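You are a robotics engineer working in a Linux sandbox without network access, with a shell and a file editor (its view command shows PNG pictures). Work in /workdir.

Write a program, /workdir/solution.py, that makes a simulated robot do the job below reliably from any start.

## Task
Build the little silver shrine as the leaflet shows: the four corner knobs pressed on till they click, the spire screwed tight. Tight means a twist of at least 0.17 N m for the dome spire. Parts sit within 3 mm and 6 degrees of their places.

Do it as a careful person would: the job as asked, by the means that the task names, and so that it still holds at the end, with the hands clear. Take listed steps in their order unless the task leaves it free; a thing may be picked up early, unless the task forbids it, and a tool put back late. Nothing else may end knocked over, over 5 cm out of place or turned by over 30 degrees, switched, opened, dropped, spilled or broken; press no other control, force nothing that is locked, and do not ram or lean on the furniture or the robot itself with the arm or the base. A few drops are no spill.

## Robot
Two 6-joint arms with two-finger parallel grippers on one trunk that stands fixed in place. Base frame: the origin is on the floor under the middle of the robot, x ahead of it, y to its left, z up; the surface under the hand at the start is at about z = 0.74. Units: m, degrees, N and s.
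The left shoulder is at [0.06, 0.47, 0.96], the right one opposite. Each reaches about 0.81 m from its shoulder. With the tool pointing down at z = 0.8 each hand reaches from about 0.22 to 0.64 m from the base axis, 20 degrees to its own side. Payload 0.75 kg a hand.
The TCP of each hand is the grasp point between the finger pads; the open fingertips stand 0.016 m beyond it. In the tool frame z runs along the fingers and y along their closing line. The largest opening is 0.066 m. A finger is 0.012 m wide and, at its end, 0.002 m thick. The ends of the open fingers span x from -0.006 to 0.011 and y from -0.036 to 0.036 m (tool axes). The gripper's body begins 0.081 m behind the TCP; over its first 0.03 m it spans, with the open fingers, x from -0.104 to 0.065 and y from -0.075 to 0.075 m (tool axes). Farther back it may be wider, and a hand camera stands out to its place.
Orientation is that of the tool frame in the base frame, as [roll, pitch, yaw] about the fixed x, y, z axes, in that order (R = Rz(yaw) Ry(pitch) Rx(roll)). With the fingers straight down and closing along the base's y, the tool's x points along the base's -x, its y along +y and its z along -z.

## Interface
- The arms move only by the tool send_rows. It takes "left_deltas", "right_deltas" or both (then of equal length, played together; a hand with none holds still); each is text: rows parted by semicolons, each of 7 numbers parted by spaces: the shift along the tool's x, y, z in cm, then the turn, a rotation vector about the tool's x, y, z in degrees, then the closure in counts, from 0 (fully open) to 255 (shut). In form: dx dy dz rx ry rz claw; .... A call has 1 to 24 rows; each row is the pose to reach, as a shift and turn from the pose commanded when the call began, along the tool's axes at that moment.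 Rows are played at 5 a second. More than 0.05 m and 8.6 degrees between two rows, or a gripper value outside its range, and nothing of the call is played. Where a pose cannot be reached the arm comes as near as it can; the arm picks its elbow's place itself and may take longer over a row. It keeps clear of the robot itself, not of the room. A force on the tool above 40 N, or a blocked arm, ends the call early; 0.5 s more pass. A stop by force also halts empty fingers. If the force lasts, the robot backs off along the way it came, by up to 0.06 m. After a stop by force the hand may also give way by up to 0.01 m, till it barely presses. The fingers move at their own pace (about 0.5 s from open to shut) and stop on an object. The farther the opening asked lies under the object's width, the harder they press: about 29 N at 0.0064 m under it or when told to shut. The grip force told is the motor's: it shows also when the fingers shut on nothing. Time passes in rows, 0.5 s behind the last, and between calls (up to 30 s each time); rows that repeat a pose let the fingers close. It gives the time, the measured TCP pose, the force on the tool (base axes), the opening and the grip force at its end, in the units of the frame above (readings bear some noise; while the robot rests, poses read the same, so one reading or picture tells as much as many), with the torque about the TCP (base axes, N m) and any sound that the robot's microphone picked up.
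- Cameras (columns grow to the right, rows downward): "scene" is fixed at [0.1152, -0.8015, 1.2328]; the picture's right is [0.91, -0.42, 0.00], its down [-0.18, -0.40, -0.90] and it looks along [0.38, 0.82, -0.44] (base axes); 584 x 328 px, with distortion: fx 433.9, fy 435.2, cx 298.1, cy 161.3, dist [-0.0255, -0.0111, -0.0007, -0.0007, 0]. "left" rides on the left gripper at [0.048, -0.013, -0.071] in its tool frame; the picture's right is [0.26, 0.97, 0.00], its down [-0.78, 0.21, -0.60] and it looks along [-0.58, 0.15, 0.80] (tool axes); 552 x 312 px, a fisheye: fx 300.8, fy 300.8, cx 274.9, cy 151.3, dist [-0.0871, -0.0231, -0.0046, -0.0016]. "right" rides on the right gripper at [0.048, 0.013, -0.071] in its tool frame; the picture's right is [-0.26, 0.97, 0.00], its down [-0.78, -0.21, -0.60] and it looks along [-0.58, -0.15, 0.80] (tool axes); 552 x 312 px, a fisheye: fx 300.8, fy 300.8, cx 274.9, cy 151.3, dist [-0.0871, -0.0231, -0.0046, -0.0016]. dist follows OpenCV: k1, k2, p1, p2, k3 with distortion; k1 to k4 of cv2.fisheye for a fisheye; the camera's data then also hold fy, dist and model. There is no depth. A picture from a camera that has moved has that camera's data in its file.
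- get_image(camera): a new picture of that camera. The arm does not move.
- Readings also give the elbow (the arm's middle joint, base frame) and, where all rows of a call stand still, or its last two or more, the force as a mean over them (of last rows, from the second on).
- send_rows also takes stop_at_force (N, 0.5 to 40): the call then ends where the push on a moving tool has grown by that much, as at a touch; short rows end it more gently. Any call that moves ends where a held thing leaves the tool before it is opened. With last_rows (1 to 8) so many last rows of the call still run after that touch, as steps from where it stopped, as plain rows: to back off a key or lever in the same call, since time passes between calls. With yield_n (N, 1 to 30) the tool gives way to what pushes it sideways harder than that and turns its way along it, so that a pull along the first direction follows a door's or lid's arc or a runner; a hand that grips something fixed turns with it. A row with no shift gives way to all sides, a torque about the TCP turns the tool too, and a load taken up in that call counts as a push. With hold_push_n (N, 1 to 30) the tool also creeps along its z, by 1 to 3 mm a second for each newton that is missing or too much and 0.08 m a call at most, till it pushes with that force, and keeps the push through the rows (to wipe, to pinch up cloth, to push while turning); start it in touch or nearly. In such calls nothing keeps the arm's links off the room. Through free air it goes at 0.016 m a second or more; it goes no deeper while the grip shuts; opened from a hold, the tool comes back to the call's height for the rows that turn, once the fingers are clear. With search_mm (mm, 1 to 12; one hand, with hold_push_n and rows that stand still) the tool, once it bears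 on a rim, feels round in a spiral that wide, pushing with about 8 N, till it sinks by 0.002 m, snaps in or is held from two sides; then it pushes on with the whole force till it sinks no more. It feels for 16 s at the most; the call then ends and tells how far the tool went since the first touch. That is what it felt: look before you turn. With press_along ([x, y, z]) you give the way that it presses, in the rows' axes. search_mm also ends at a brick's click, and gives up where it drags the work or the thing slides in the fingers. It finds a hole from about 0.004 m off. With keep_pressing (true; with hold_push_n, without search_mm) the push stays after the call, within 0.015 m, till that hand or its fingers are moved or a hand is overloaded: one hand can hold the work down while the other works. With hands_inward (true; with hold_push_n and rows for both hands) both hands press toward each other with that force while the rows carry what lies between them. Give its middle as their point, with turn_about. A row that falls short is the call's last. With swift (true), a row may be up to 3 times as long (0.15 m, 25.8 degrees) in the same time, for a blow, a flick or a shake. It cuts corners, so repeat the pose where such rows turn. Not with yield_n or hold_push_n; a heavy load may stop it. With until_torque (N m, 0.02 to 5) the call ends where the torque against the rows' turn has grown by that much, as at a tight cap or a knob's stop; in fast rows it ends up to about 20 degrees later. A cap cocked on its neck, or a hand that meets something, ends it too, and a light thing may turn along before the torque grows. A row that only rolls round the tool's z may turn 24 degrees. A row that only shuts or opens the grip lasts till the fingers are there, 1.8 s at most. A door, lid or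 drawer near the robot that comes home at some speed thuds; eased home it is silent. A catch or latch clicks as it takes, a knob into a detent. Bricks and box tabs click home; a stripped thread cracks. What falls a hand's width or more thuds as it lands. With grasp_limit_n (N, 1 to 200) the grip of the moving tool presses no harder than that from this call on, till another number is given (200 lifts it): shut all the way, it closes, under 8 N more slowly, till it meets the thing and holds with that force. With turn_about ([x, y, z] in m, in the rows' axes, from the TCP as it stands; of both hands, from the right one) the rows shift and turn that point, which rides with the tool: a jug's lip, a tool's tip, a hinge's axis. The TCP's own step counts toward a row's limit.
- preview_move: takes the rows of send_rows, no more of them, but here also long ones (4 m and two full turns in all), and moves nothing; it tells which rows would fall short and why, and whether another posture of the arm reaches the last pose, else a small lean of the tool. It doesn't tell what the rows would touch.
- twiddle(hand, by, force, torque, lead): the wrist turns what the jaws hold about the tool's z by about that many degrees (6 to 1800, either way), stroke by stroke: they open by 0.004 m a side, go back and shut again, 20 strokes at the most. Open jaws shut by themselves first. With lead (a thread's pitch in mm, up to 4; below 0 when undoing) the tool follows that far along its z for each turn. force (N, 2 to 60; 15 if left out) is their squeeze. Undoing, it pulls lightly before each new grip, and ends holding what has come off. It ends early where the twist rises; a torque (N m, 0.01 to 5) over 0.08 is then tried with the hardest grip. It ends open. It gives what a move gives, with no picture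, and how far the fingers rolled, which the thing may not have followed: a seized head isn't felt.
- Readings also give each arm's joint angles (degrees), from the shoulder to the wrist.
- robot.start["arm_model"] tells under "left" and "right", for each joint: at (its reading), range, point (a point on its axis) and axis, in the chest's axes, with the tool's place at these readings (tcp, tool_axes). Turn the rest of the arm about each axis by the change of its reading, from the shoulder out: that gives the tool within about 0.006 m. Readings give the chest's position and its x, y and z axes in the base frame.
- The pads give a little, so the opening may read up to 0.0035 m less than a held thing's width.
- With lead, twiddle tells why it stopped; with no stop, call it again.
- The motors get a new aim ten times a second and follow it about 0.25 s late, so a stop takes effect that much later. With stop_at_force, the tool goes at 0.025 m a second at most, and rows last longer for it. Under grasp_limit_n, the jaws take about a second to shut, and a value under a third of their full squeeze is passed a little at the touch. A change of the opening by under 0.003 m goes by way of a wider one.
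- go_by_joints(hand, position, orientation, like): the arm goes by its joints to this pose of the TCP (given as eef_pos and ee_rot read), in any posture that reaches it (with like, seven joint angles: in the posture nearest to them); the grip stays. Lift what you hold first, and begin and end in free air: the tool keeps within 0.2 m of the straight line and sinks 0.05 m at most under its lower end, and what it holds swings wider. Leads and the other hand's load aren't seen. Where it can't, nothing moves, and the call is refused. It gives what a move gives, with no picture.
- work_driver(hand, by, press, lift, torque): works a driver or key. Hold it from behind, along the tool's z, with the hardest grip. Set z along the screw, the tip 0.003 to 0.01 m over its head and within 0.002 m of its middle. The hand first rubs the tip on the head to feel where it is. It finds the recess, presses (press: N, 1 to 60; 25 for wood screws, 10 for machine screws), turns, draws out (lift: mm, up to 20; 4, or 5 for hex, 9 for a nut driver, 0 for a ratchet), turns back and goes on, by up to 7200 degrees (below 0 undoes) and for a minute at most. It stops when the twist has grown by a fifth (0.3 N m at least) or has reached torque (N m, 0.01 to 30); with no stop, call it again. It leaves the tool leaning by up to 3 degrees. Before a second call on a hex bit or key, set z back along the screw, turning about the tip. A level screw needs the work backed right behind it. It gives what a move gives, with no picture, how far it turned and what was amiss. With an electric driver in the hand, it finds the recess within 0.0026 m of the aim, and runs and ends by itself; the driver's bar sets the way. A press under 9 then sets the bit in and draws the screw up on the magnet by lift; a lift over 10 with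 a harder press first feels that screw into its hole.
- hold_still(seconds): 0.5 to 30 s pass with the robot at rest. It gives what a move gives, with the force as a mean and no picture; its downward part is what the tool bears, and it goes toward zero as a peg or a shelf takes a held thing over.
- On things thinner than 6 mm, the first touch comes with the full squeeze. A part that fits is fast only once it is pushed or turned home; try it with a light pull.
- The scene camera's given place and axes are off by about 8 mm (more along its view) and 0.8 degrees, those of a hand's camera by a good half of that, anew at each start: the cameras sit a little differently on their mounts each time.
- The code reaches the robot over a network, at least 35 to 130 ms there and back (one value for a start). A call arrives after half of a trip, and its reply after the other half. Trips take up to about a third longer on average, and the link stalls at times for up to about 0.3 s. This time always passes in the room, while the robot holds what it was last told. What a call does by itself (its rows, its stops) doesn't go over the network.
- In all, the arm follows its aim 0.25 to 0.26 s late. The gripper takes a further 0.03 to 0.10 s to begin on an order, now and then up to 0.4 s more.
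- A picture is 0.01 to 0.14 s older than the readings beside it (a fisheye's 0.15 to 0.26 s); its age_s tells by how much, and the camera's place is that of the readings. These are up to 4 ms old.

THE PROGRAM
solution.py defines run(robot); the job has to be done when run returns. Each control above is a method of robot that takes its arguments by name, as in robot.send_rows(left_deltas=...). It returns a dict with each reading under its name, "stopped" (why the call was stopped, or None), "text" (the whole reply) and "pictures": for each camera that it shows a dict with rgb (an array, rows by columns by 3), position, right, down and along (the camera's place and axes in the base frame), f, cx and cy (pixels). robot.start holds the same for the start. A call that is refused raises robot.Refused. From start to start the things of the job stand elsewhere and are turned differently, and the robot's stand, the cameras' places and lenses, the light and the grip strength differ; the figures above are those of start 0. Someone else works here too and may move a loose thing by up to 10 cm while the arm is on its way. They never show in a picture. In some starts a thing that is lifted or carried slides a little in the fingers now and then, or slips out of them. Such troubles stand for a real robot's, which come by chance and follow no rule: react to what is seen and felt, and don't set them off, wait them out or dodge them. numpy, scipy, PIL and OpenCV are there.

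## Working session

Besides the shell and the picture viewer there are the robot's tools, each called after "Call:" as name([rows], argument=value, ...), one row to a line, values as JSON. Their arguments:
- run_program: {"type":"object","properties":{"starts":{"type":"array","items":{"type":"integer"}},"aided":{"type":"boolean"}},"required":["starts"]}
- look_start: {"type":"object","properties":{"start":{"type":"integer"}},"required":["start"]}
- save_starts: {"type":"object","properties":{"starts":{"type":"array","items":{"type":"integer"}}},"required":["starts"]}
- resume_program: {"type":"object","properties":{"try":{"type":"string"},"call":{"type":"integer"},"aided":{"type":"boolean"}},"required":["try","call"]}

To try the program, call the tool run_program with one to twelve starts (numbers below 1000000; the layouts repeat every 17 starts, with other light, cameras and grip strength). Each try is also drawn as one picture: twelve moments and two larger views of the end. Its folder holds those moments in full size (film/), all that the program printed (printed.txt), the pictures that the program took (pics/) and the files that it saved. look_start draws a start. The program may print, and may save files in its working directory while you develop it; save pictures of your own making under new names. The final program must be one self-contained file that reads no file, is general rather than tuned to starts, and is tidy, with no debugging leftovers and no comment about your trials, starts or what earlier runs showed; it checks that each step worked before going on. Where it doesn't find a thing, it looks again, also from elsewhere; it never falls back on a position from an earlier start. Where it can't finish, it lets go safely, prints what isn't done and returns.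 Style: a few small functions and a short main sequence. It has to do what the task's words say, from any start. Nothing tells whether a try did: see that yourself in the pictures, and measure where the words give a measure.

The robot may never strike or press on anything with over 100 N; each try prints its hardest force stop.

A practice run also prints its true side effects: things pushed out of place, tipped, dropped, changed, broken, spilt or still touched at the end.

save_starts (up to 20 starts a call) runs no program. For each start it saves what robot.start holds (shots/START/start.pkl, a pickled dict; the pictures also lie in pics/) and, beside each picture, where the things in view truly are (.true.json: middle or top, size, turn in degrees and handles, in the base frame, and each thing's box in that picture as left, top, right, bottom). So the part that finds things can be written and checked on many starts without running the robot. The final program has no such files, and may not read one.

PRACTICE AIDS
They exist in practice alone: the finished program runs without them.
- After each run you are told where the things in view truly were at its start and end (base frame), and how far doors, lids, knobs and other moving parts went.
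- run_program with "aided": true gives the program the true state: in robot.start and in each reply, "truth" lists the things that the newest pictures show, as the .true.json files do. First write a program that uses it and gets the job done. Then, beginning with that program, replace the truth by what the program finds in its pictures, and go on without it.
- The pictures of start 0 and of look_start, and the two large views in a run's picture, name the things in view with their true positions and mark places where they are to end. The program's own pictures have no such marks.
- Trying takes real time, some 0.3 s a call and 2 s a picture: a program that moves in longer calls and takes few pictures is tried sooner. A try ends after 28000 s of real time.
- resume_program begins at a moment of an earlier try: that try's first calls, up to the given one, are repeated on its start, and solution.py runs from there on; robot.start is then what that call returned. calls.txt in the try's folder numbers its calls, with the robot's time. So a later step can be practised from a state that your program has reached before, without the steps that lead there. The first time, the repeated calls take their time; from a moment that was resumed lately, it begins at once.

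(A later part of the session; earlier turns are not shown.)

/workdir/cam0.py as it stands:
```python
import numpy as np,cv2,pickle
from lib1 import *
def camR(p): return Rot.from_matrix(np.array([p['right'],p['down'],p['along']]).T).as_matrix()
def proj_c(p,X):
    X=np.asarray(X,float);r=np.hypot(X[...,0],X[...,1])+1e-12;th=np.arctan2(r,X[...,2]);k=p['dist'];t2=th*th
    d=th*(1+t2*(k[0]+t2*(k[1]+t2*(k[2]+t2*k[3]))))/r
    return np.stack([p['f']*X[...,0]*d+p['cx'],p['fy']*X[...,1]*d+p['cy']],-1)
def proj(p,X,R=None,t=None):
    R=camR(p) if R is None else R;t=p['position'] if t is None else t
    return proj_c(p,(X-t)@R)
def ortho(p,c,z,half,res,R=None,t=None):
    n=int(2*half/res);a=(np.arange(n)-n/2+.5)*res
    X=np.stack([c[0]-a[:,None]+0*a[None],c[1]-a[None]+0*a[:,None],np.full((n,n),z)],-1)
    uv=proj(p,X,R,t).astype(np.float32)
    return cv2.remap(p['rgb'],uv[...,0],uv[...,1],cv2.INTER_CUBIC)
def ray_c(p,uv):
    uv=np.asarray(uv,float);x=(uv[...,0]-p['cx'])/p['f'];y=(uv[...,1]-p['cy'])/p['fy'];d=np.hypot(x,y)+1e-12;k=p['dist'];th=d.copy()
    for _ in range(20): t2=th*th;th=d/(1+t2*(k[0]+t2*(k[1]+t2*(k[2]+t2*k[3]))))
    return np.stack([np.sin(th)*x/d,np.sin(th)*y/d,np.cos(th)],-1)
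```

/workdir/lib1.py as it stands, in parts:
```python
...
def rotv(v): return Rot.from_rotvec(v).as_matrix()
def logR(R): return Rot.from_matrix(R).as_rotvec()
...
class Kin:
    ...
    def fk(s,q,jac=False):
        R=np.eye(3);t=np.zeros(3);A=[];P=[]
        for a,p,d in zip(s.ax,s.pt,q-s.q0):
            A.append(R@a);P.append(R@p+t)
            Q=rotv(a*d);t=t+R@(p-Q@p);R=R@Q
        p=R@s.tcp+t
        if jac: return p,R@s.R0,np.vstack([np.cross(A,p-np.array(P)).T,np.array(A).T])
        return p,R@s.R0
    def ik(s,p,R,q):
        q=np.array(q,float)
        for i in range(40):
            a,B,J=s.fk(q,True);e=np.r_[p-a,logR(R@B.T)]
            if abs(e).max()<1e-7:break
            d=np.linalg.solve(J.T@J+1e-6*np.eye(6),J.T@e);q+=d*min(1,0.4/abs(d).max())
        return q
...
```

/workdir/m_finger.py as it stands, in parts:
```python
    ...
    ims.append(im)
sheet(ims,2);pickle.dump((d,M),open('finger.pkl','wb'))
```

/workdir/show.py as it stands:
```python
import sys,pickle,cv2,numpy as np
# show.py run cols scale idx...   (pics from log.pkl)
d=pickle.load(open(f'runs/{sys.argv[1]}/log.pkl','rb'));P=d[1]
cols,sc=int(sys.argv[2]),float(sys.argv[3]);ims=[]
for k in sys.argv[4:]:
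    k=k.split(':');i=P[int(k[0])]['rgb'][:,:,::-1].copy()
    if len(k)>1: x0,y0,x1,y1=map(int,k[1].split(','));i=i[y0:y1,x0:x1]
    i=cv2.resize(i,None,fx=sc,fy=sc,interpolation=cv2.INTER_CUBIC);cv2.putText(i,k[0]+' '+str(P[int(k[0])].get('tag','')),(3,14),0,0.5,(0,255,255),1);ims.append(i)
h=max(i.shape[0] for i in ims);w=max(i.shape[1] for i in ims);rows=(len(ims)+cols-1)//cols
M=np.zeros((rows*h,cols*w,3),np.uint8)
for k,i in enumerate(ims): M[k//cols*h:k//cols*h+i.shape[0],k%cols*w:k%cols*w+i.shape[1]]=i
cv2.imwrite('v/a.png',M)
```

```bash
cd /workdir; export OMP_NUM_THREADS=1; cat > e1.py <<'E'
from fit0 import *
from scipy.optimize import least_squares
st=pickle.load(open('shots/0/start.pkl','rb'))
print(st['arm_model']['right'])
def mount(side):
    s=1 if side=='right' else -1
    C=np.array([[-.2565*s,.9665,0],[-.7758,-.2058*s,-.5965],[-.5765,-.153*s,.8026]]).T
    return Rot.from_matrix(C).as_matrix(),np.array([.048,.013*s,-.071])
def grav(k,q):
    # gravity moment arm per joint from mass at tool
    p,R,J=k.fk(q,True)
    return -J[2]
for run in(3,19,38,57,76,95):
  K=pickle.load(open(f'kin{run}.pkl','rb'));st=pickle.load(open(f'shots/{run%17}/start.pkl','rb'))
  for side in('right','left'):
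    k=Kin(st,side);V=[x for x in K if x[0]['side']==side and x[3]>.35]
    C0,c0=mount(side)
    def res(x,flex):
        r=[]
        for p,C,c,qq,n in V:
            q=p['q']+x[:6]*.01
            if flex:q=q+x[12:18]*grav(k,p['q'])*.1
            P,R=k.fk(q)
            Cm=R@rotv(x[6:9]*.01)@C0;cm=P+R@(c0+x[9:12]*1e-3)+x[18:21]*1e-3
            # error measured as where the looked-at table point lands + rotation
            X=c+C[:,2]*(c[2]-.752)/-C[2,2];Xm=cm+Cm@C.T@(X-c)
            r.append(np.r_[(Xm-X)*1e3,np.degrees(logR(Cm@C.T))*2])
        return np.r_[np.ravel(r),x[:6]/5,x[6:9]/.5,x[9:12]/3,x[12:18]/3,x[18:21]/2]
    for flex in(0,1):
        x=least_squares(res,np.zeros(21),args=(flex,),loss='soft_l1').x
        r=res(x,flex)[:len(V)*6].reshape(-1,6)
        print(run,side,len(V),flex,'off',np.degrees(x[:6]*.01).round(1),'mnt',x[6:12].round(1),'flex',x[12:18].round(1),x[18:].round(1),'res',(np.median(abs(r),0)*1.48*[1,1,1,.5,.5,.5]).round(2))
E
python3 e1.py
```

```text
{'at': [9.04, 1.14, 0.0, 85.63, 0.05, 93.84, 8.92], 'range': [[-175.0, 175.0], [-104.0, 70.0], [0.0, 0.0], [2.0, 178.0], [-175.0, 175.0], [-105.0, 126.0], [-175.0, 175.0]], 'point': [[0.06, -0.47, -0.0481], [0.06, -0.47, 0.0], [0.06, -0.47, 0.0], [0.1247, -0.4597, 0.2988], [0.3219, -0.4283, 0.31], [0.4205, -0.4126, 0.3156], [0.4194, -0.4127, 0.2109]], 'axis': [[0.0, 0.0, 1.0], [-0.1572, 0.9876, 0.0], [0.0, 0.0, 0.0], [-0.1572, 0.9876, 0.0], [0.986, 0.1569, 0.0563], [-0.1572, 0.9876, 0.0009], [-0.0107, -0.0008, -0.9999]], 'slides': [False, False, False, False, False, False, False], 'tcp': [0.4185, -0.4128, 0.1159], 'tool_axes': [[-1.0, -0.0014, 0.0099], [-0.0014, 1.0, -0.0008], [-0.0099, -0.0008, -1.0]]}
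3 right 39 0 off [ 0.1  1.2 -0.4 -0.9 -0.   0.9] mnt [-0.3  0.2  0.   3.   0.6 -6.7] flex [ 0. -0.  0. -0.  0.  0.] [0.4 2.4 5.3] res [1.4  1.5  2.6  0.44 1.31 0.26]
3 right 39 1 off [ 0.1  2.6 -1.1 -0.9 -0.2  0.9] mnt [-0.3  0.2  0.   2.8  0.5 -1.9] flex [-0.  -0.3  0.2  0.7 -0.1  0. ] [-0.6  1.6 13.4] res [1.05 0.88 2.69 0.51 1.22 0.24]
3 left 20 0 off [ 0.6  1.1 -0.4 -1.1  1.6  1.8] mnt [  0.3  -0.6  -0.1   2.8   4.4 -10.7] flex [-0.  0. -0.  0.  0. -0.] [ 9.2 -0.1  6.8] res [1.03 0.84 1.74 0.61 0.96 0.38]
3 left 20 1 off [ 0.5  1.  -0.4 -1.1  1.3  1.7] mnt [ 0.2 -0.4 -0.1  2.2  4.5 -6.5] flex [ 0.  -0.   0.1  0.6  0.7  0. ] [ 8.2 -0.3 11.9] res [0.83 0.6  1.82 0.69 1.09 0.38]
19 right 37 0 off [-0.2  1.2 -0.4  0.3  1.5  2.1] mnt [-0.7 -0.2  0.1  0.8 -4.9 -7.7] flex [ 0.  0.  0.  0. -0. -0.] [6. 1. 4.] res [1.86 1.43 2.31 0.49 1.36 0.44]
19 right 37 1 off [-0.2  2.6 -2.3  0.3  1.4  2. ] mnt [-0.7 -0.2  0.1  0.7 -5.1 -1.8] flex [ 0.  -0.3  0.9  0.8 -0.9  0. ] [ 4.9  0.5 13.5] res [1.61 0.88 2.7  0.48 0.99 0.42]
19 left 20 0 off [ 0.5  0.9 -0.3 -0.6  0.2 -2.2] mnt [ 0.1 -0.7  0.   1.5  1.8  0.3] flex [ 0.  0.  0. -0. -0.  0.] [6.3 0.1 7.1] res [0.74 0.84 1.56 0.54 0.82 0.32]
19 left 20 1 off [ 0.5  0.6  0.3 -0.6  0.1 -2.2] mnt [ 0.1 -0.6  0.   1.3  1.9  1. ] flex [ 0.   0.1 -0.2  0.2  0.4  0. ] [ 6.3 -0.4  7.5] res [0.58 0.7  1.51 0.49 0.76 0.31]
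38 right 37 0 off [-0.3  0.7 -0.2  0.4 -1.5  0.7] mnt [-0.2  0.9  0.  -4.6 -4.4 -5.2] flex [-0. -0. -0.  0.  0. -0.] [-4.6  1.6  3.6] res [0.87 1.61 3.42 0.68 1.14 0.3 ]
38 right 37 1 off [-0.2  2.6 -1.6  0.4 -1.5  0.8] mnt [-0.2  1.1  0.  -5.2 -4.3  1.9] flex [-0.  -0.5  0.6  1.   0.1 -0. ] [-5.7  0.6 14.3] res [0.91 1.33 3.69 0.46 0.85 0.29]
38 left 20 0 off [ 1.7  2.1 -0.4 -3.8 -0.2  2.1] mnt [ 0.8 -0.1 -0.  -0.1 -1.5  0.2] flex [-0. -0. -0. -0.  0.  0.] [ 5.9  1.2 21.5] res [1.21 1.28 3.05 0.66 1.59 0.26]
38 left 20 1 off [ 1.7  1.6 -0.5 -3.8 -0.4  2.1] mnt [ 0.9  0.1 -0.  -0.5 -1.5  3.6] flex [0.  0.1 0.2 0.6 0.3 0. ] [ 5.5  0.6 24.1] res [1.32 1.32 2.84 0.63 1.63 0.22]
57 right 38 0 off [ 0.8  1.4  0.2 -3.3 -0.8 -1.2] mnt [-0.5  0.4  0.   2.5 -1.5 -7.4] flex [-0. -0.  0.  0.  0.  0.] [ 0.1  4.6 14.4] res [1.85 1.17 4.01 0.55 1.27 0.33]
57 right 38 1 off [ 0.8  2.9 -1.1 -3.3 -1.  -1.2] mnt [-0.5  0.4  0.   2.2 -1.5  0.4] flex [ 0.  -0.3  0.6  1.1  0.3  0. ] [-0.9  3.9 26. ] res [1.73 0.79 3.3  0.54 1.13 0.34]
57 left 20 0 off [-0.4  1.4 -1.1  1.8 -1.3  1.6] mnt [ 0.  -1.6 -0.   1.5 -0.6 -3.7] flex [-0.  0. -0.  0.  0.  0.] [-4.6  2.5  6.7] res [1.91 1.33 1.06 0.45 0.85 0.25]
57 left 20 1 off [-0.4  0.8 -0.8  1.8 -1.3  1.6] mnt [-0.  -1.5 -0.   1.5 -0.6 -3.8] flex [ 0.   0.1 -0.  -0.1  0.1  0. ] [-4.   1.7  6. ] res [1.93 1.39 1.28 0.46 0.86 0.25]
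76 right 37 0 off [-0.2  1.4 -0.3 -0.   1.  -0.7] mnt [-0.2  0.8 -0.  -5.2 -1.8 -1.4] flex [-0. -0. -0. -0. -0.  0.] [4.5 2.  6.2] res [1.11 1.5  2.86 0.46 1.35 0.3 ]
76 right 37 1 off [-0.2  3.4 -1.1  0.   0.9 -0.8] mnt [-0.3  0.8 -0.  -5.6 -1.8  2.3] flex [ 0.  -0.5  0.2  0.7 -0.1  0. ] [ 3.5  1.  14.1] res [1.36 1.01 2.78 0.51 1.05 0.32]
76 left 19 0 off [ 0.4  0.7 -0.1 -0.6  1.8 -1.8] mnt [ 0.3  0.1  0.   2.  -1.2 -3.2] flex [-0.  0. -0.  0.  0. -0.] [10.7  0.3  5.2] res [0.97 0.62 1.25 0.51 1.07 0.29]
76 left 19 1 off [ 0.4  1.5 -0.6 -0.6  1.7 -1.8] mnt [ 0.3  0.1  0.   1.9 -1.2 -1.7] flex [ 0.  -0.1  0.2  0.2  0.  -0. ] [10.2  1.2  8.2] res [0.75 0.48 1.01 0.53 1.01 0.28]
95 right 40 0 off [ 0.6  1.6 -0.7 -1.9  2.1  2.7] mnt [-0.   0.3  0.1  0.2 -1.4 -5.8] flex [-0. -0.  0.  0.  0. -0.] [6.9 1.4 3.2] res [1.48 1.58 3.63 0.69 1.51 0.31]
95 right 40 1 off [ 0.5  3.8 -1.9 -1.8  1.8  2.6] mnt [ 0.1  0.3  0.  -0.2 -1.1  1.5] flex [ 0.  -0.5  0.4  1.   0.1 -0. ] [ 5.6  0.9 15.8] res [1.52 1.06 3.22 0.8  1.04 0.3 ]
95 left 19 0 off [-0.7 -0.1  0.3  3.2 -0.4 -2.1] mnt [ 0.7 -0.5  0.   0.2  0.8 -3.5] flex [-0. -0. -0. -0. -0.  0.] [ 4.2  1.6 -0.1] res [0.85 0.73 2.31 0.51 0.72 0.26]
95 left 19 1 off [-0.6 -0.2  0.4  3.2 -0.4 -2. ] mnt [ 0.7 -0.5  0.  -0.1  0.7 -1.9] flex [-0.  -0.   0.   0.5  0.1  0. ] [5.2 1.9 0.4] res [1.   0.77 1.93 0.5  0.73 0.2 ]
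```

```bash
cd /workdir; export OMP_NUM_THREADS=1; cat > e2.py <<'E'
exec(open('e1.py').read().split('for run in')[0].replace("print(st['arm_model']['right'])",""))
import matplotlib
E
python3 e2.py; cat t1.py t2.py; cat runs/005_start3/solution.py | sed -n '/^def run/,$p'
```

```text
from m_plinth import *
D,V=pickle.load(open('plinthV.pkl','rb'))
D.update(b0=60,z0=8,a1=60,b1=50,z1=22,a2=66,b2=56,z2=26,sx=47,sy=37,sr=10.2,si=5.6,zs=38,rx=51.5,by=41,ry=0)
D=bundle(plinth,D,V,['z0','z1','z2','a2','b2','sr','si','bx','by','bw','biw','bix','rx','rl','ril','py','pz','a0','b0'],5,1.2)
sh=plinth(D);out=[]
for p,R,t,m in V:
    R,t,q,n=fit(p,sh,R,t,(1.5,1.2,1.2),mask=m)
    C=rz(-90)@R.T;c=np.array([.445,-.15,.752])-C@t
    Q=C@camR(p).T;tc,Rt=p['tcp'];tt=c+Q@(tc-p['position'])
    print(p['side'][0],np.degrees(p['q']).round(0),'rot',np.degrees(logR(Q)).round(1),'in tool',np.degrees(Rt.T@logR(Q)).round(1),'cam',((c-p['position'])*1e3).round(1),'tcp',((tt-tc)*1e3).round(1))
    out.append((p,C,c))
pickle.dump(out,open('truecam.pkl','wb'))
from fit0 import *
L,P=pickle.load(open('runs/006_start3/log.pkl','rb'))
p=P[0];t,R=p['tcp'];C=R.T@camR(p);c=R.T@(p['position']-t);print(C,c,[P[k]['w'] for k in range(7)])
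off={0:(0,0),2:(994,0),3:(0,562),5:(994,562)}
def tri(obs):
    A=np.zeros((3,3));b=np.zeros(3);Rr=[]
    for k,s,u,v in obs:
        d=C@ray_c(p,[(u-off[k][0]+.5)/1.8-.5,(v-off[k][1]+.5)/1.8-.5]);o=c-[0,s*P[k]['w']/2,0];M=np.eye(3)-np.outer(d,d);A+=M;b+=M@o;Rr.append((M,o))
    x=np.linalg.solve(A,b);return (x*1e3).round(1),[round(np.linalg.norm(M@(x-o))*1e3,1) for M,o in Rr]
print('L tip near',tri([(0,-1,323,223),(2,-1,1395,202),(3,-1,441,756),(5,-1,1480,742)]))
print('L tip far',tri([(0,-1,343,262),(2,-1,1410,241),(3,-1,453,794)]))
print('R tip near',tri([(0,1,658,143),(2,1,1566,159),(3,1,529,731),(5,1,1480,742)]))
print('R knuckle outer',tri([(0,1,928,226),(2,1,1842,249),(3,1,783,827),(5,1,1680,846)]))
print('R knuckle inner',tri([(2,1,1680,301),(3,1,608,882),(5,1,1470,909)]))
print('L knuckle outer',tri([(0,-1,112,391),(2,-1,1158,388),(3,-1,207,944),(5,-1,1248,937)]))
print('L window',tri([(0,-1,187,466),(2,-1,1272,466)]))
print('L window apex',tri([(0,-1,306,305),(2,-1,1380,290),(3,-1,431,840)]))
def onplane(k,s,u,v,y):
    d=C@ray_c(p,[(u-off[k][0]+.5)/1.8-.5,(v-off[k][1]+.5)/1.8-.5]);o=c-[0,s*P[k]['w']/2,0];return ((o+d*(y-o[1])/d[1])*1e3).round(1)
print('L far edge',[onplane(0,-1,u,v,0) for u,v in((343,262),(332,335),(317,440),(309,555))])
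print('R far edge',[onplane(0,1,u,v,0) for u,v in((663,185),(722,300),(765,420),(800,555))])
def run(robot):
    log=[];t0=time.time();pics=[]
    A=Arm(robot,'right',log);B=Arm(robot,'left',log)
    def pic(a,tag):
        a.still(0.5)
        r=robot.get_image(camera=a.side);p=r['pictures'][a.side];p['tag']=tag;p['side']=a.side;p['q']=a.qm();p['tcp']=a.meas();p['w']=a.last[a.side+'_gripper_width'];pics.append(p)
    def view(a,p,yaw,tilt,tag,g=0):
        p=np.array(p,float)
        if np.linalg.norm(p[:2]-a.p[:2])>0.03 or np.linalg.norm(logR(a.R.T@down(yaw,tilt)))>0.3:
            a.go([*a.p[:2],max(a.p[2],0.93)]);a.go([*p[:2],max(p[2],0.93)],down(yaw,tilt))
        a.go(p,down(yaw,tilt),g=g);pic(a,tag)
    B.absolute([0.3,0.3,1.05],down())
    A.absolute([0.42,-0.2,0.98],down(0,0))
    for yaw in (0,45,90,-45,-90,135):
        view(A,[0.445,-0.15,0.93],yaw,0,'plinth');view(A,[0.445,-0.15,0.87],yaw,0,'plinth')
    view(A,[0.42,-0.15,0.88],0,30,'plinth');view(A,[0.40,-0.15,0.84],0,45,'plinth')
    view(A,[0.43,-0.15,0.88],0,-30,'plinth')
    view(A,[0.40,-0.18,0.86],40,40,'plinth')
    view(A,[0.41,-0.2,0.83],0,0,'plinth');view(A,[0.41,-0.1,0.83],0,0,'plinth');view(A,[0.47,-0.11,0.83],0,0,'plinth')
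    view(A,[0.445,-0.35,0.92],0,0,'pillar');view(A,[0.36,-0.35,0.92],0,30,'pillar')
    view(A,[0.41,-0.42,0.87],90,40,'pillar');view(A,[0.41,-0.42,0.82],90,40,'pillar')
    view(A,[0.565,-0.29,0.89],0,0,'panel');view(A,[0.54,-0.29,0.88],0,15,'panel');view(A,[0.55,-0.39,0.84],0,0,'rail');view(A,[0.55,-0.42,0.82],-30,20,'rail')
    view(A,[0.58,-0.385,0.85],90,0,'rail')
    view(A,[0.386,-0.519,0.81],0,0,'knob');view(A,[0.386,-0.519,0.80],0,40,'knob')
    view(A,[0.523,-0.255,0.86],0,0,'seat')
    A.go([*A.p[:2],1.0]);A.go([0.35,-0.45,1.05],down())
    for g in (60,128,200,255): A.go(A.p,g=g,hold=4);pic(A,'fingers')
    view(B,[0.55,0.08,0.9],-30,20,'roof');view(B,[0.52,0.1,0.86],-40,40,'roof');view(B,[0.5,0.1,0.93],-30,0,'roof')
    view(B,[0.295,0.092,0.86],-30,0,'dome');view(B,[0.295,0.092,0.84],-90,30,'dome');view(B,[0.47,-0.02,0.84],-50,35,'spire')
    print(time.time()-t0,A.last['time_s'])
    pickle.dump((log,pics),open('log.pkl','wb'))Traceback (most recent call last):
  File "/workdir/e2.py", line 2, in <module>
    import matplotlib
ModuleNotFoundError: No module named 'matplotlib'
```

```bash
cd /workdir; export OMP_NUM_THREADS=1; cat > e2.py <<'E'
exec(open('e1.py').read().split('for run in')[0].replace("print(st['arm_model']['right'])",""))
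# per picture: solve true joints from true camera pose, given the finger-based mount
d,M=pickle.load(open('finger.pkl','rb'));print(M.round(1))
for g,run in enumerate((3,19,38,57,76,95)):
  K=pickle.load(open(f'kin{run}.pkl','rb'));st=pickle.load(open(f'shots/{run%17}/start.pkl','rb'))
  side='right';k=Kin(st,side);V=[x for x in K if x[0]['side']==side]
  C0,c0=mount(side);m=M[2*g];C0=rotv(m[3:]*1e-2)@C0;c0=c0+m[:3]*1e-3
  rows=[];prev=None
  for p,C,c,qq,n in V:
    R=C@C0.T;P=c-R@c0;q=k.ik(P,R,p['q']);dq=np.degrees(q-p['q']);mv=np.zeros(6) if prev is None else np.degrees(p['q']-prev);prev=p['q']
    if qq>.45:rows.append(np.r_[dq,grav(k,p['q'])[[1,2,3,4]],mv,np.degrees(p['q'])[5],qq])
  rows=np.array(rows)
  if run in(3,57):print(rows[np.argsort(rows[:,9])].round(2))
  print(run,np.median(rows[:,:6],0),rows[:,:6].std(0))
E
python3 e2.py
```

```text
[[ 2.8  0.8 -2.1 -0.2 -0.2  0.4]
 [ 1.5  4.  -6.3 -0.2 -0.9 -0.8]
 [ 0.1 -3.8 -1.2  0.1 -0.5  0.1]
 [ 0.4  0.4  4.2 -0.2 -0.8  0.4]
 [-3.6 -1.7 -0.9  1.6 -0.7  1.5]
 [-0.3 -3.3 -0.2  0.2 -0.4  0.6]
 [ 2.5 -0.9 -5.3 -0.  -0.1 -0. ]
 [-1.3 -3.   1.  -0.4 -1.4  0.4]
 [-5.6 -0.7  4.4  0.   0.3  0.2]
 [ 0.7 -2.5 -1.4  0.1  0.1  0.2]
 [-0.1 -0.   0.1  0.6 -0.2 -0.1]
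 [-0.6 -1.   0.8  0.5 -0.6 -0.3]]
[[   0.82    1.93   -3.44   -2.14    1.93    3.24    0.43    0.28   -0.12   -0.03  -36.93   -2.57    9.78   29.29    4.64   13.69  138.05    0.51]
 [  -0.58    3.59   -6.92   -0.12    5.67   -0.72    0.45    0.29   -0.     -0.01   -9.33  -16.47   24.56   -0.17   -6.51    7.69  -62.53    0.64]
 [   1.81    0.03   -0.07   -1.1     0.4     2.25    0.4     0.28    0.     -0.01  -22.53  -10.27   20.32    0.1    -8.39    0.7   -54.26    0.66]
 [   0.39    3.86   -4.73   -1.02    4.03    0.81    0.36    0.28   -0.     -0.01  -39.62   -0.99   -0.67    3.77   16.48    4.53  -41.23    0.6 ]
 [  -0.53    1.36   -2.06   -0.36    1.57   -0.7     0.33    0.28    0.     -0.01   -5.06   -0.79   -6.51   -0.1     7.61   18.35    7.86    0.46]
 [   0.89    0.84   -2.29   -1.73    2.94    2.01    0.35    0.27   -0.     -0.01  -46.28  -16.58   31.66    0.02  -15.67   -0.59  -63.12    0.49]
 [  -0.04    0.75   -1.68   -0.53    1.69    0.27    0.32    0.26    0.     -0.01    5.79  -10.24   21.17    0.2   -10.09    8.85  -10.49    0.49]
 [  -0.75    3.12   -4.25    0.08    3.46   -0.44    0.39    0.28    0.     -0.01  -31.3    -8.22    8.73   10.04   12.24    3.03 -136.73    0.55]
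 [  -0.39    2.71   -7.3     0.48    3.07   -2.38    0.57    0.29    0.13   -0.     64.7    32.17  -54.39  -81.09   18.7    12.36  150.4     0.55]
 [   0.4     5.71  -11.06   -1.16    6.45    0.22    0.55    0.29   -0.     -0.      8.93   19.14  -36.29   -0.12   17.53   26.27  -86.42    0.61]
 [  -0.54    6.42  -12.97    0.45    7.97    0.42    0.55    0.29    0.     -0.     23.68   47.62  -71.84    0.01   23.35    6.23   14.09    0.61]
 [  -0.38   13.6   -27.43    0.35   15.45    1.23    0.55    0.29   -0.     -0.      9.63   30.55  -60.35    0.23   30.05    4.1    77.3     0.54]
 [   0.08   -0.26    0.73   -0.64   -0.33    1.12    0.51    0.29    0.     -0.    -15.57   16.51  -19.66   -0.43    3.59   11.6   110.54    0.54]
 [   0.51    2.44   -4.84   -1.31    3.26    0.84    0.52    0.3     0.     -0.      5.19   48.46  -65.99   15.17   44.05    0.88 -148.89    0.54]
 [  -1.22    2.91   -5.04    0.37    4.34   -1.5     0.39    0.29    0.     -0.     22.76    5.42   -6.74   -0.2    -0.06   21.89  -19.34    0.54]
 [   0.41   -0.14   -0.98   -1.26    1.49    0.71    0.52    0.3    -0.     -0.     20.25    8.86  -10.64   -4.87   13.86   11.12  -70.22    0.71]
 [  -0.12    1.01   -2.78   -0.06    2.77    0.24    0.41    0.28    0.     -0.     -1.65    1.79   -2.72   13.38    7.74   13.53   73.2     0.55]
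 [   0.85    1.11   -2.51   -1.55    1.97    1.35    0.43    0.3     0.     -0.     41.36    2.47  -13.14   -0.05    9.16    3.83  -50.43    0.74]
 [  -0.46    2.67   -5.25   -0.02    4.37    0.02    0.42    0.29   -0.     -0.     13.04   23.21  -37.4    -6.27   27.44    4.05   40.78    0.59]
 [  -0.14    3.28   -4.82   -0.5     3.52   -0.14    0.48    0.29   -0.     -0.      2.35    4.52   -5.68    0.11    1.37    9.23 -112.69    0.5 ]
 [  -0.23    2.43   -3.63   -0.38    2.51    0.51    0.46    0.3    -0.     -0.     16.2     7.68  -25.18  -42.63   26.18    9.39  163.47    0.53]
 [  -0.35    4.42   -6.47   -0.19    4.57    0.06    0.46    0.3     0.     -0.     23.94   28.39  -50.09    0.24   35.9     4.24  -54.95    0.52]
 [  -0.42    2.17   -3.29   -0.26    2.55   -0.08    0.46    0.29   -0.     -0.     31.56   16.77  -27.67  -14.24   17.91    3.69 -121.91    0.5 ]
 [  -0.72    2.25   -4.56    0.36    3.74   -0.03    0.44    0.29   -0.     -0.     44.85   28.12  -44.38  -43.91   20.36   13.04   98.93    0.57]
 [   0.87    0.55   -1.67   -1.59    1.58    1.49    0.42    0.29   -0.     -0.     -0.22    1.15    9.46    0.2   -11.17    0.05  -50.38    0.71]
 [   0.67    0.68   -2.23   -2.56    1.21    2.91    0.45    0.32   -0.11    0.    -39.15  -38.54   60.04   28.88   -5.35    2.97  154.08    0.59]
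 [  -0.12    0.89   -2.49    0.27    2.28   -0.45    0.42    0.3     0.04    0.02   10.6    -0.43   14.4   -13.61  -20.77   18.89   59.67    0.54]
 [   0.45    2.49   -3.8    -1.89    3.31    2.02    0.39    0.3    -0.04    0.02  -29.9    10.25  -11.4    44.73   25.76    7.53 -125.6     0.55]
 [  -1.06    1.17   -2.43    0.85    2.29    0.1     0.48    0.31   -0.04    0.02   13.28  -11.14   19.44   12.48  -15.91   13.81  124.35    0.58]
 [  -0.8     1.27   -3.18    1.17    2.55   -1.23    0.48    0.33    0.03    0.04    3.21   10.53  -15.47    8.14   17.37    3.91 -139.76    0.49]
 [   0.5     4.03   -6.95   -1.22    4.74    1.29    0.53    0.34   -0.02    0.04   -2.45  -19.04   27.42    5.    -20.77    5.07  -81.34    0.57]
 [  -1.48    2.17   -4.97    1.49    4.35   -1.56    0.36    0.33    0.02    0.04  -18.2   -50.25   72.46   -6.14  -35.3     6.73   84.03    0.49]
 [  -0.06    0.94   -2.12   -0.56    2.2     0.6     0.32    0.32   -0.02    0.04  -20.45  -56.28   84.26    6.48  -41.54   22.64   36.73    0.54]
 [   0.81    0.54   -1.75   -1.42    1.75    1.25    0.41    0.33    0.01    0.04    3.32  -10.91   12.47   -3.87  -14.39    4.62  -45.76    0.66]
 [  -0.8     1.49   -3.78    2.34    3.07   -2.8     0.46    0.36    0.04    0.07   10.5   -28.73   48.    -18.29  -43.75    5.22 -143.67    0.6 ]
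 [   0.11    3.64   -6.87   -0.91    4.13    1.69    0.66    0.38   -0.04    0.08  -25.05    0.62    0.69   53.24  -27.22    0.71  151.12    0.58]
 [   0.89    0.79   -3.45   -0.97    3.92    0.19    0.37    0.37    0.03    0.08    0.      0.      0.      0.      0.      0.   -149.77    0.59]
 [   1.11    0.36   -0.82   -1.04    1.39    1.05    0.42    0.38    0.05    0.08    4.43  -14.36   20.53  -30.22  -38.84    3.6  -133.13    0.53]]
3 [-0.088  2.046 -3.539 -0.516  3.004  0.349] [0.717 2.406 4.621 1.018 2.548 1.293]
19 [-1.013  3.489 -5.715  0.692  5.81   1.344] [0.689 3.329 6.645 1.143 3.63  1.732]
38 [ 0.461  0.665 -1.853 -0.138  0.935  0.475] [1.158 2.661 5.174 1.941 3.509 1.442]
[[   0.24    1.35   -1.29   -2.77    1.16    0.12    0.44    0.28   -0.12   -0.03  -37.09   -2.32    9.5    29.16    4.64   13.75  138.24    0.5 ]
 [   1.48    2.61   -5.05   -5.52    3.96    3.94    0.3     0.3    -0.11   -0.01  -49.73   -6.2    18.9    50.65   -3.81    0.78   85.47    0.52]
 [  -0.9     1.2    -4.21   -1.2     3.95   -3.52    0.44    0.29   -0.     -0.01  -10.15  -16.44   24.99    0.23   -6.92    6.76  -63.37    0.62]
 [   2.56   -1.04    1.44   -4.12   -0.84    0.64    0.33    0.28    0.     -0.01   -5.13   -1.04   -6.45   -0.14    7.55   18.31    7.94    0.49]
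 [   1.89    0.38   -1.05   -3.49    1.19   -0.02    0.32    0.26   -0.     -0.01    5.76  -10.11   20.96   -0.06   -9.71    9.15  -10.38    0.49]
 [   1.49    1.45   -3.3    -3.65    3.61   -0.93    0.4     0.28    0.     -0.01  -22.09  -10.75   21.2    -0.21   -9.06    0.98  -53.92    0.52]
 [   2.03   -0.1    -1.86   -4.37    2.51   -0.14    0.35    0.27    0.     -0.01  -44.91  -14.89   29.74   -0.15  -15.21    1.03  -62.34    0.56]
 [   2.78   -0.11   -1.93   -5.41    2.49    1.15    0.39    0.28   -0.     -0.01  -31.78   -8.53    9.5    10.17   12.03    2.39 -137.27    0.58]
 [   0.68    6.91  -13.8    -2.68    8.28   -1.35    0.55    0.3    -0.     -0.     23.66   46.11  -70.      0.16   22.76    6.38   14.31    0.56]
 [   0.74   23.05  -45.86   -3.13   24.4    -1.      0.55    0.29   -0.     -0.      9.61   31.33  -62.23    0.21   31.15    4.11   77.47    0.46]
 [   0.84    2.     -4.     -2.83    3.64   -1.46    0.39    0.29   -0.     -0.     22.11    5.67   -5.98    0.28   -0.83   20.92  -19.53    0.45]
 [   0.69    0.4    -0.81   -2.9     0.51   -0.79    0.51    0.3    -0.     -0.    -16.34   16.55  -20.14   -0.15    4.04   11.    110.31    0.49]
 [   0.29    4.6    -9.39   -2.46    7.66   -2.17    0.43    0.3    -0.     -0.     40.63    3.12  -14.96    0.17   10.65    2.87  -51.05    0.55]
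 [   1.02    1.68   -4.65   -3.41    4.2    -1.53    0.52    0.3     0.     -0.     20.25    8.6   -11.37   -5.16   14.64   11.35  -70.13    0.58]
 [   1.08    1.16   -2.17   -3.31    1.6    -1.04    0.41    0.28    0.     -0.     -1.32    1.61   -2.97   13.24    7.96   13.74   73.36    0.48]
 [   1.39    6.33  -12.36   -3.95    7.64   -1.34    0.55    0.3    -0.     -0.      9.34   16.08  -30.09   -0.05   13.89   26.67  -86.11    0.56]
 [   1.3     3.87   -6.67   -3.39    5.16   -0.91    0.46    0.3    -0.     -0.     23.69   28.    -49.68    0.43   35.45    3.91  -54.9     0.51]
 [   0.3     0.77   -2.09   -2.54    1.41   -1.19    0.46    0.3    -0.     -0.     15.85    8.16  -26.05  -42.48   26.52    9.12  163.4     0.55]
 [   1.45    1.01   -1.35   -3.57    0.53   -0.42    0.42    0.29   -0.     -0.     12.63   23.16  -37.08   -5.78   26.87    3.56   40.69    0.48]
 [   0.93    3.12   -5.64   -3.13    3.75   -1.07    0.52    0.3     0.     -0.      5.37   47.68  -65.23   14.81   43.64    1.6  -149.2     0.51]
 [   0.83    2.24   -4.86   -2.85    4.58   -1.6     0.42    0.28    0.     -0.      0.21    1.11   10.65   -0.03  -12.11    0.71  -50.34    0.54]
 [   0.23    2.24   -5.34   -2.04    4.24   -1.81    0.44    0.29   -0.     -0.     45.51   27.89  -44.6   -44.37   20.35   13.85   99.31    0.55]
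 [   2.19   -0.3    -0.61   -5.2    -0.32    1.6     0.45    0.32   -0.11    0.    -38.99  -39.35   59.73   29.05   -4.82    3.11  154.27    0.46]
 [   1.32    0.38   -0.52   -3.48    0.12   -1.22    0.42    0.3     0.04    0.02   10.43   -0.31   14.46  -13.57  -20.66   18.93   59.62    0.52]
 [   0.16    0.83   -2.83   -1.95    2.48   -1.5     0.48    0.31   -0.04    0.02   13.6   -10.55   19.33   12.31  -15.88   14.18  124.49    0.61]
 [   1.35    2.84   -3.89   -4.04    3.83    0.41    0.39    0.3    -0.04    0.02  -29.83   10.12  -11.19   44.53   25.52    8.16 -125.23    0.48]
 [  -0.59    0.73   -3.64   -0.49    3.14   -4.18    0.48    0.33    0.03    0.04    3.15   10.54  -15.65    8.69   17.46    3.48 -139.65    0.56]
 [   1.45    4.34   -8.54   -4.06    6.3    -0.67    0.53    0.34   -0.02    0.04   -2.67  -16.29   22.94    4.88  -18.4     4.63  -81.48    0.59]
 [   0.39    2.31   -4.53   -1.91    3.38   -1.85    0.37    0.33    0.02    0.04  -17.88  -50.42   73.55   -6.2   -36.14    7.22   84.69    0.48]
 [   0.83    1.97   -5.03   -2.45    5.09   -2.14    0.41    0.33    0.01    0.04    3.37  -10.8    11.96   -3.76  -14.11    4.76  -45.59    0.51]
 [   0.2     2.12   -5.33    0.3     4.66   -5.19    0.46    0.36    0.04    0.07   10.99  -28.45   47.47  -18.71  -43.16    6.06 -143.14    0.59]
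 [   1.8     1.36   -2.61   -5.14    1.05    0.35    0.65    0.38   -0.04    0.08  -24.89    0.83    2.65   53.26  -28.36    1.25  151.16    0.6 ]
 [   3.06    0.86   -4.15   -4.67    5.27   -0.08    0.37    0.37    0.03    0.08    0.      0.      0.      0.      0.      0.   -150.79    0.54]
 [   1.37    2.1    -4.52    0.06    4.07   -5.16    0.42    0.38    0.05    0.08    4.96  -13.98   19.64  -30.21  -38.41    3.88 -133.39    0.49]]
57 [ 1.051  1.564 -4.076 -3.22   3.694 -1.053] [0.865 3.974 7.724 1.392 4.195 1.743]
76 [-0.691  2.892 -4.756  0.529  4.505 -1.532] [0.748 2.212 4.353 1.057 2.65  1.4  ]
95 [-0.329  3.167 -5.025 -1.216  5.084  1.98 ] [0.965 1.954 3.45  1.364 2.202 1.98 ]
```

```bash
cd /workdir; export OMP_NUM_THREADS=1
python3 - <<'E'
import pickle
for r in (3,20,37,54):
    L,P=pickle.load(open(f'runs/005_start{r}/log.pkl','rb'));print(r,[(i,p['tag']) for i,p in enumerate(P)][17:])
E
python3 show.py 005_start20 3 1.2 17 18 19 20 22 23 24 25 26 28 29 30
```

```text
3 [(17, 'plinth'), (18, 'plinth'), (19, 'pillar'), (20, 'pillar'), (21, 'pillar'), (22, 'pillar'), (23, 'panel'), (24, 'panel'), (25, 'rail'), (26, 'rail'), (27, 'rail'), (28, 'knob'), (29, 'knob'), (30, 'seat'), (31, 'fingers'), (32, 'fingers'), (33, 'fingers'), (34, 'fingers'), (35, 'roof'), (36, 'roof'), (37, 'roof'), (38, 'dome'), (39, 'dome'), (40, 'spire')]
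20 [(17, 'plinth'), (18, 'plinth'), (19, 'pillar'), (20, 'pillar'), (21, 'pillar'), (22, 'pillar'), (23, 'panel'), (24, 'panel'), (25, 'rail'), (26, 'rail'), (27, 'rail'), (28, 'knob'), (29, 'knob'), (30, 'seat'), (31, 'fingers'), (32, 'fingers'), (33, 'fingers'), (34, 'fingers'), (35, 'roof'), (36, 'roof'), (37, 'roof'), (38, 'dome'), (39, 'dome'), (40, 'spire')]
37 [(17, 'plinth'), (18, 'plinth'), (19, 'pillar'), (20, 'pillar'), (21, 'pillar'), (22, 'pillar'), (23, 'panel'), (24, 'panel'), (25, 'rail'), (26, 'rail'), (27, 'rail'), (28, 'knob'), (29, 'knob'), (30, 'seat'), (31, 'fingers'), (32, 'fingers'), (33, 'fingers'), (34, 'fingers'), (35, 'roof'), (36, 'roof'), (37, 'roof'), (38, 'dome'), (39, 'dome'), (40, 'spire')]
54 [(17, 'plinth'), (18, 'plinth'), (19, 'pillar'), (20, 'pillar'), (21, 'pillar'), (22, 'pillar'), (23, 'panel'), (24, 'panel'), (25, 'rail'), (26, 'rail'), (27, 'rail'), (28, 'knob'), (29, 'knob'), (30, 'seat'), (31, 'fingers'), (32, 'fingers'), (33, 'fingers'), (34, 'fingers'), (35, 'roof'), (36, 'roof'), (37, 'roof'), (38, 'dome'), (39, 'dome'), (40, 'spire')]
```

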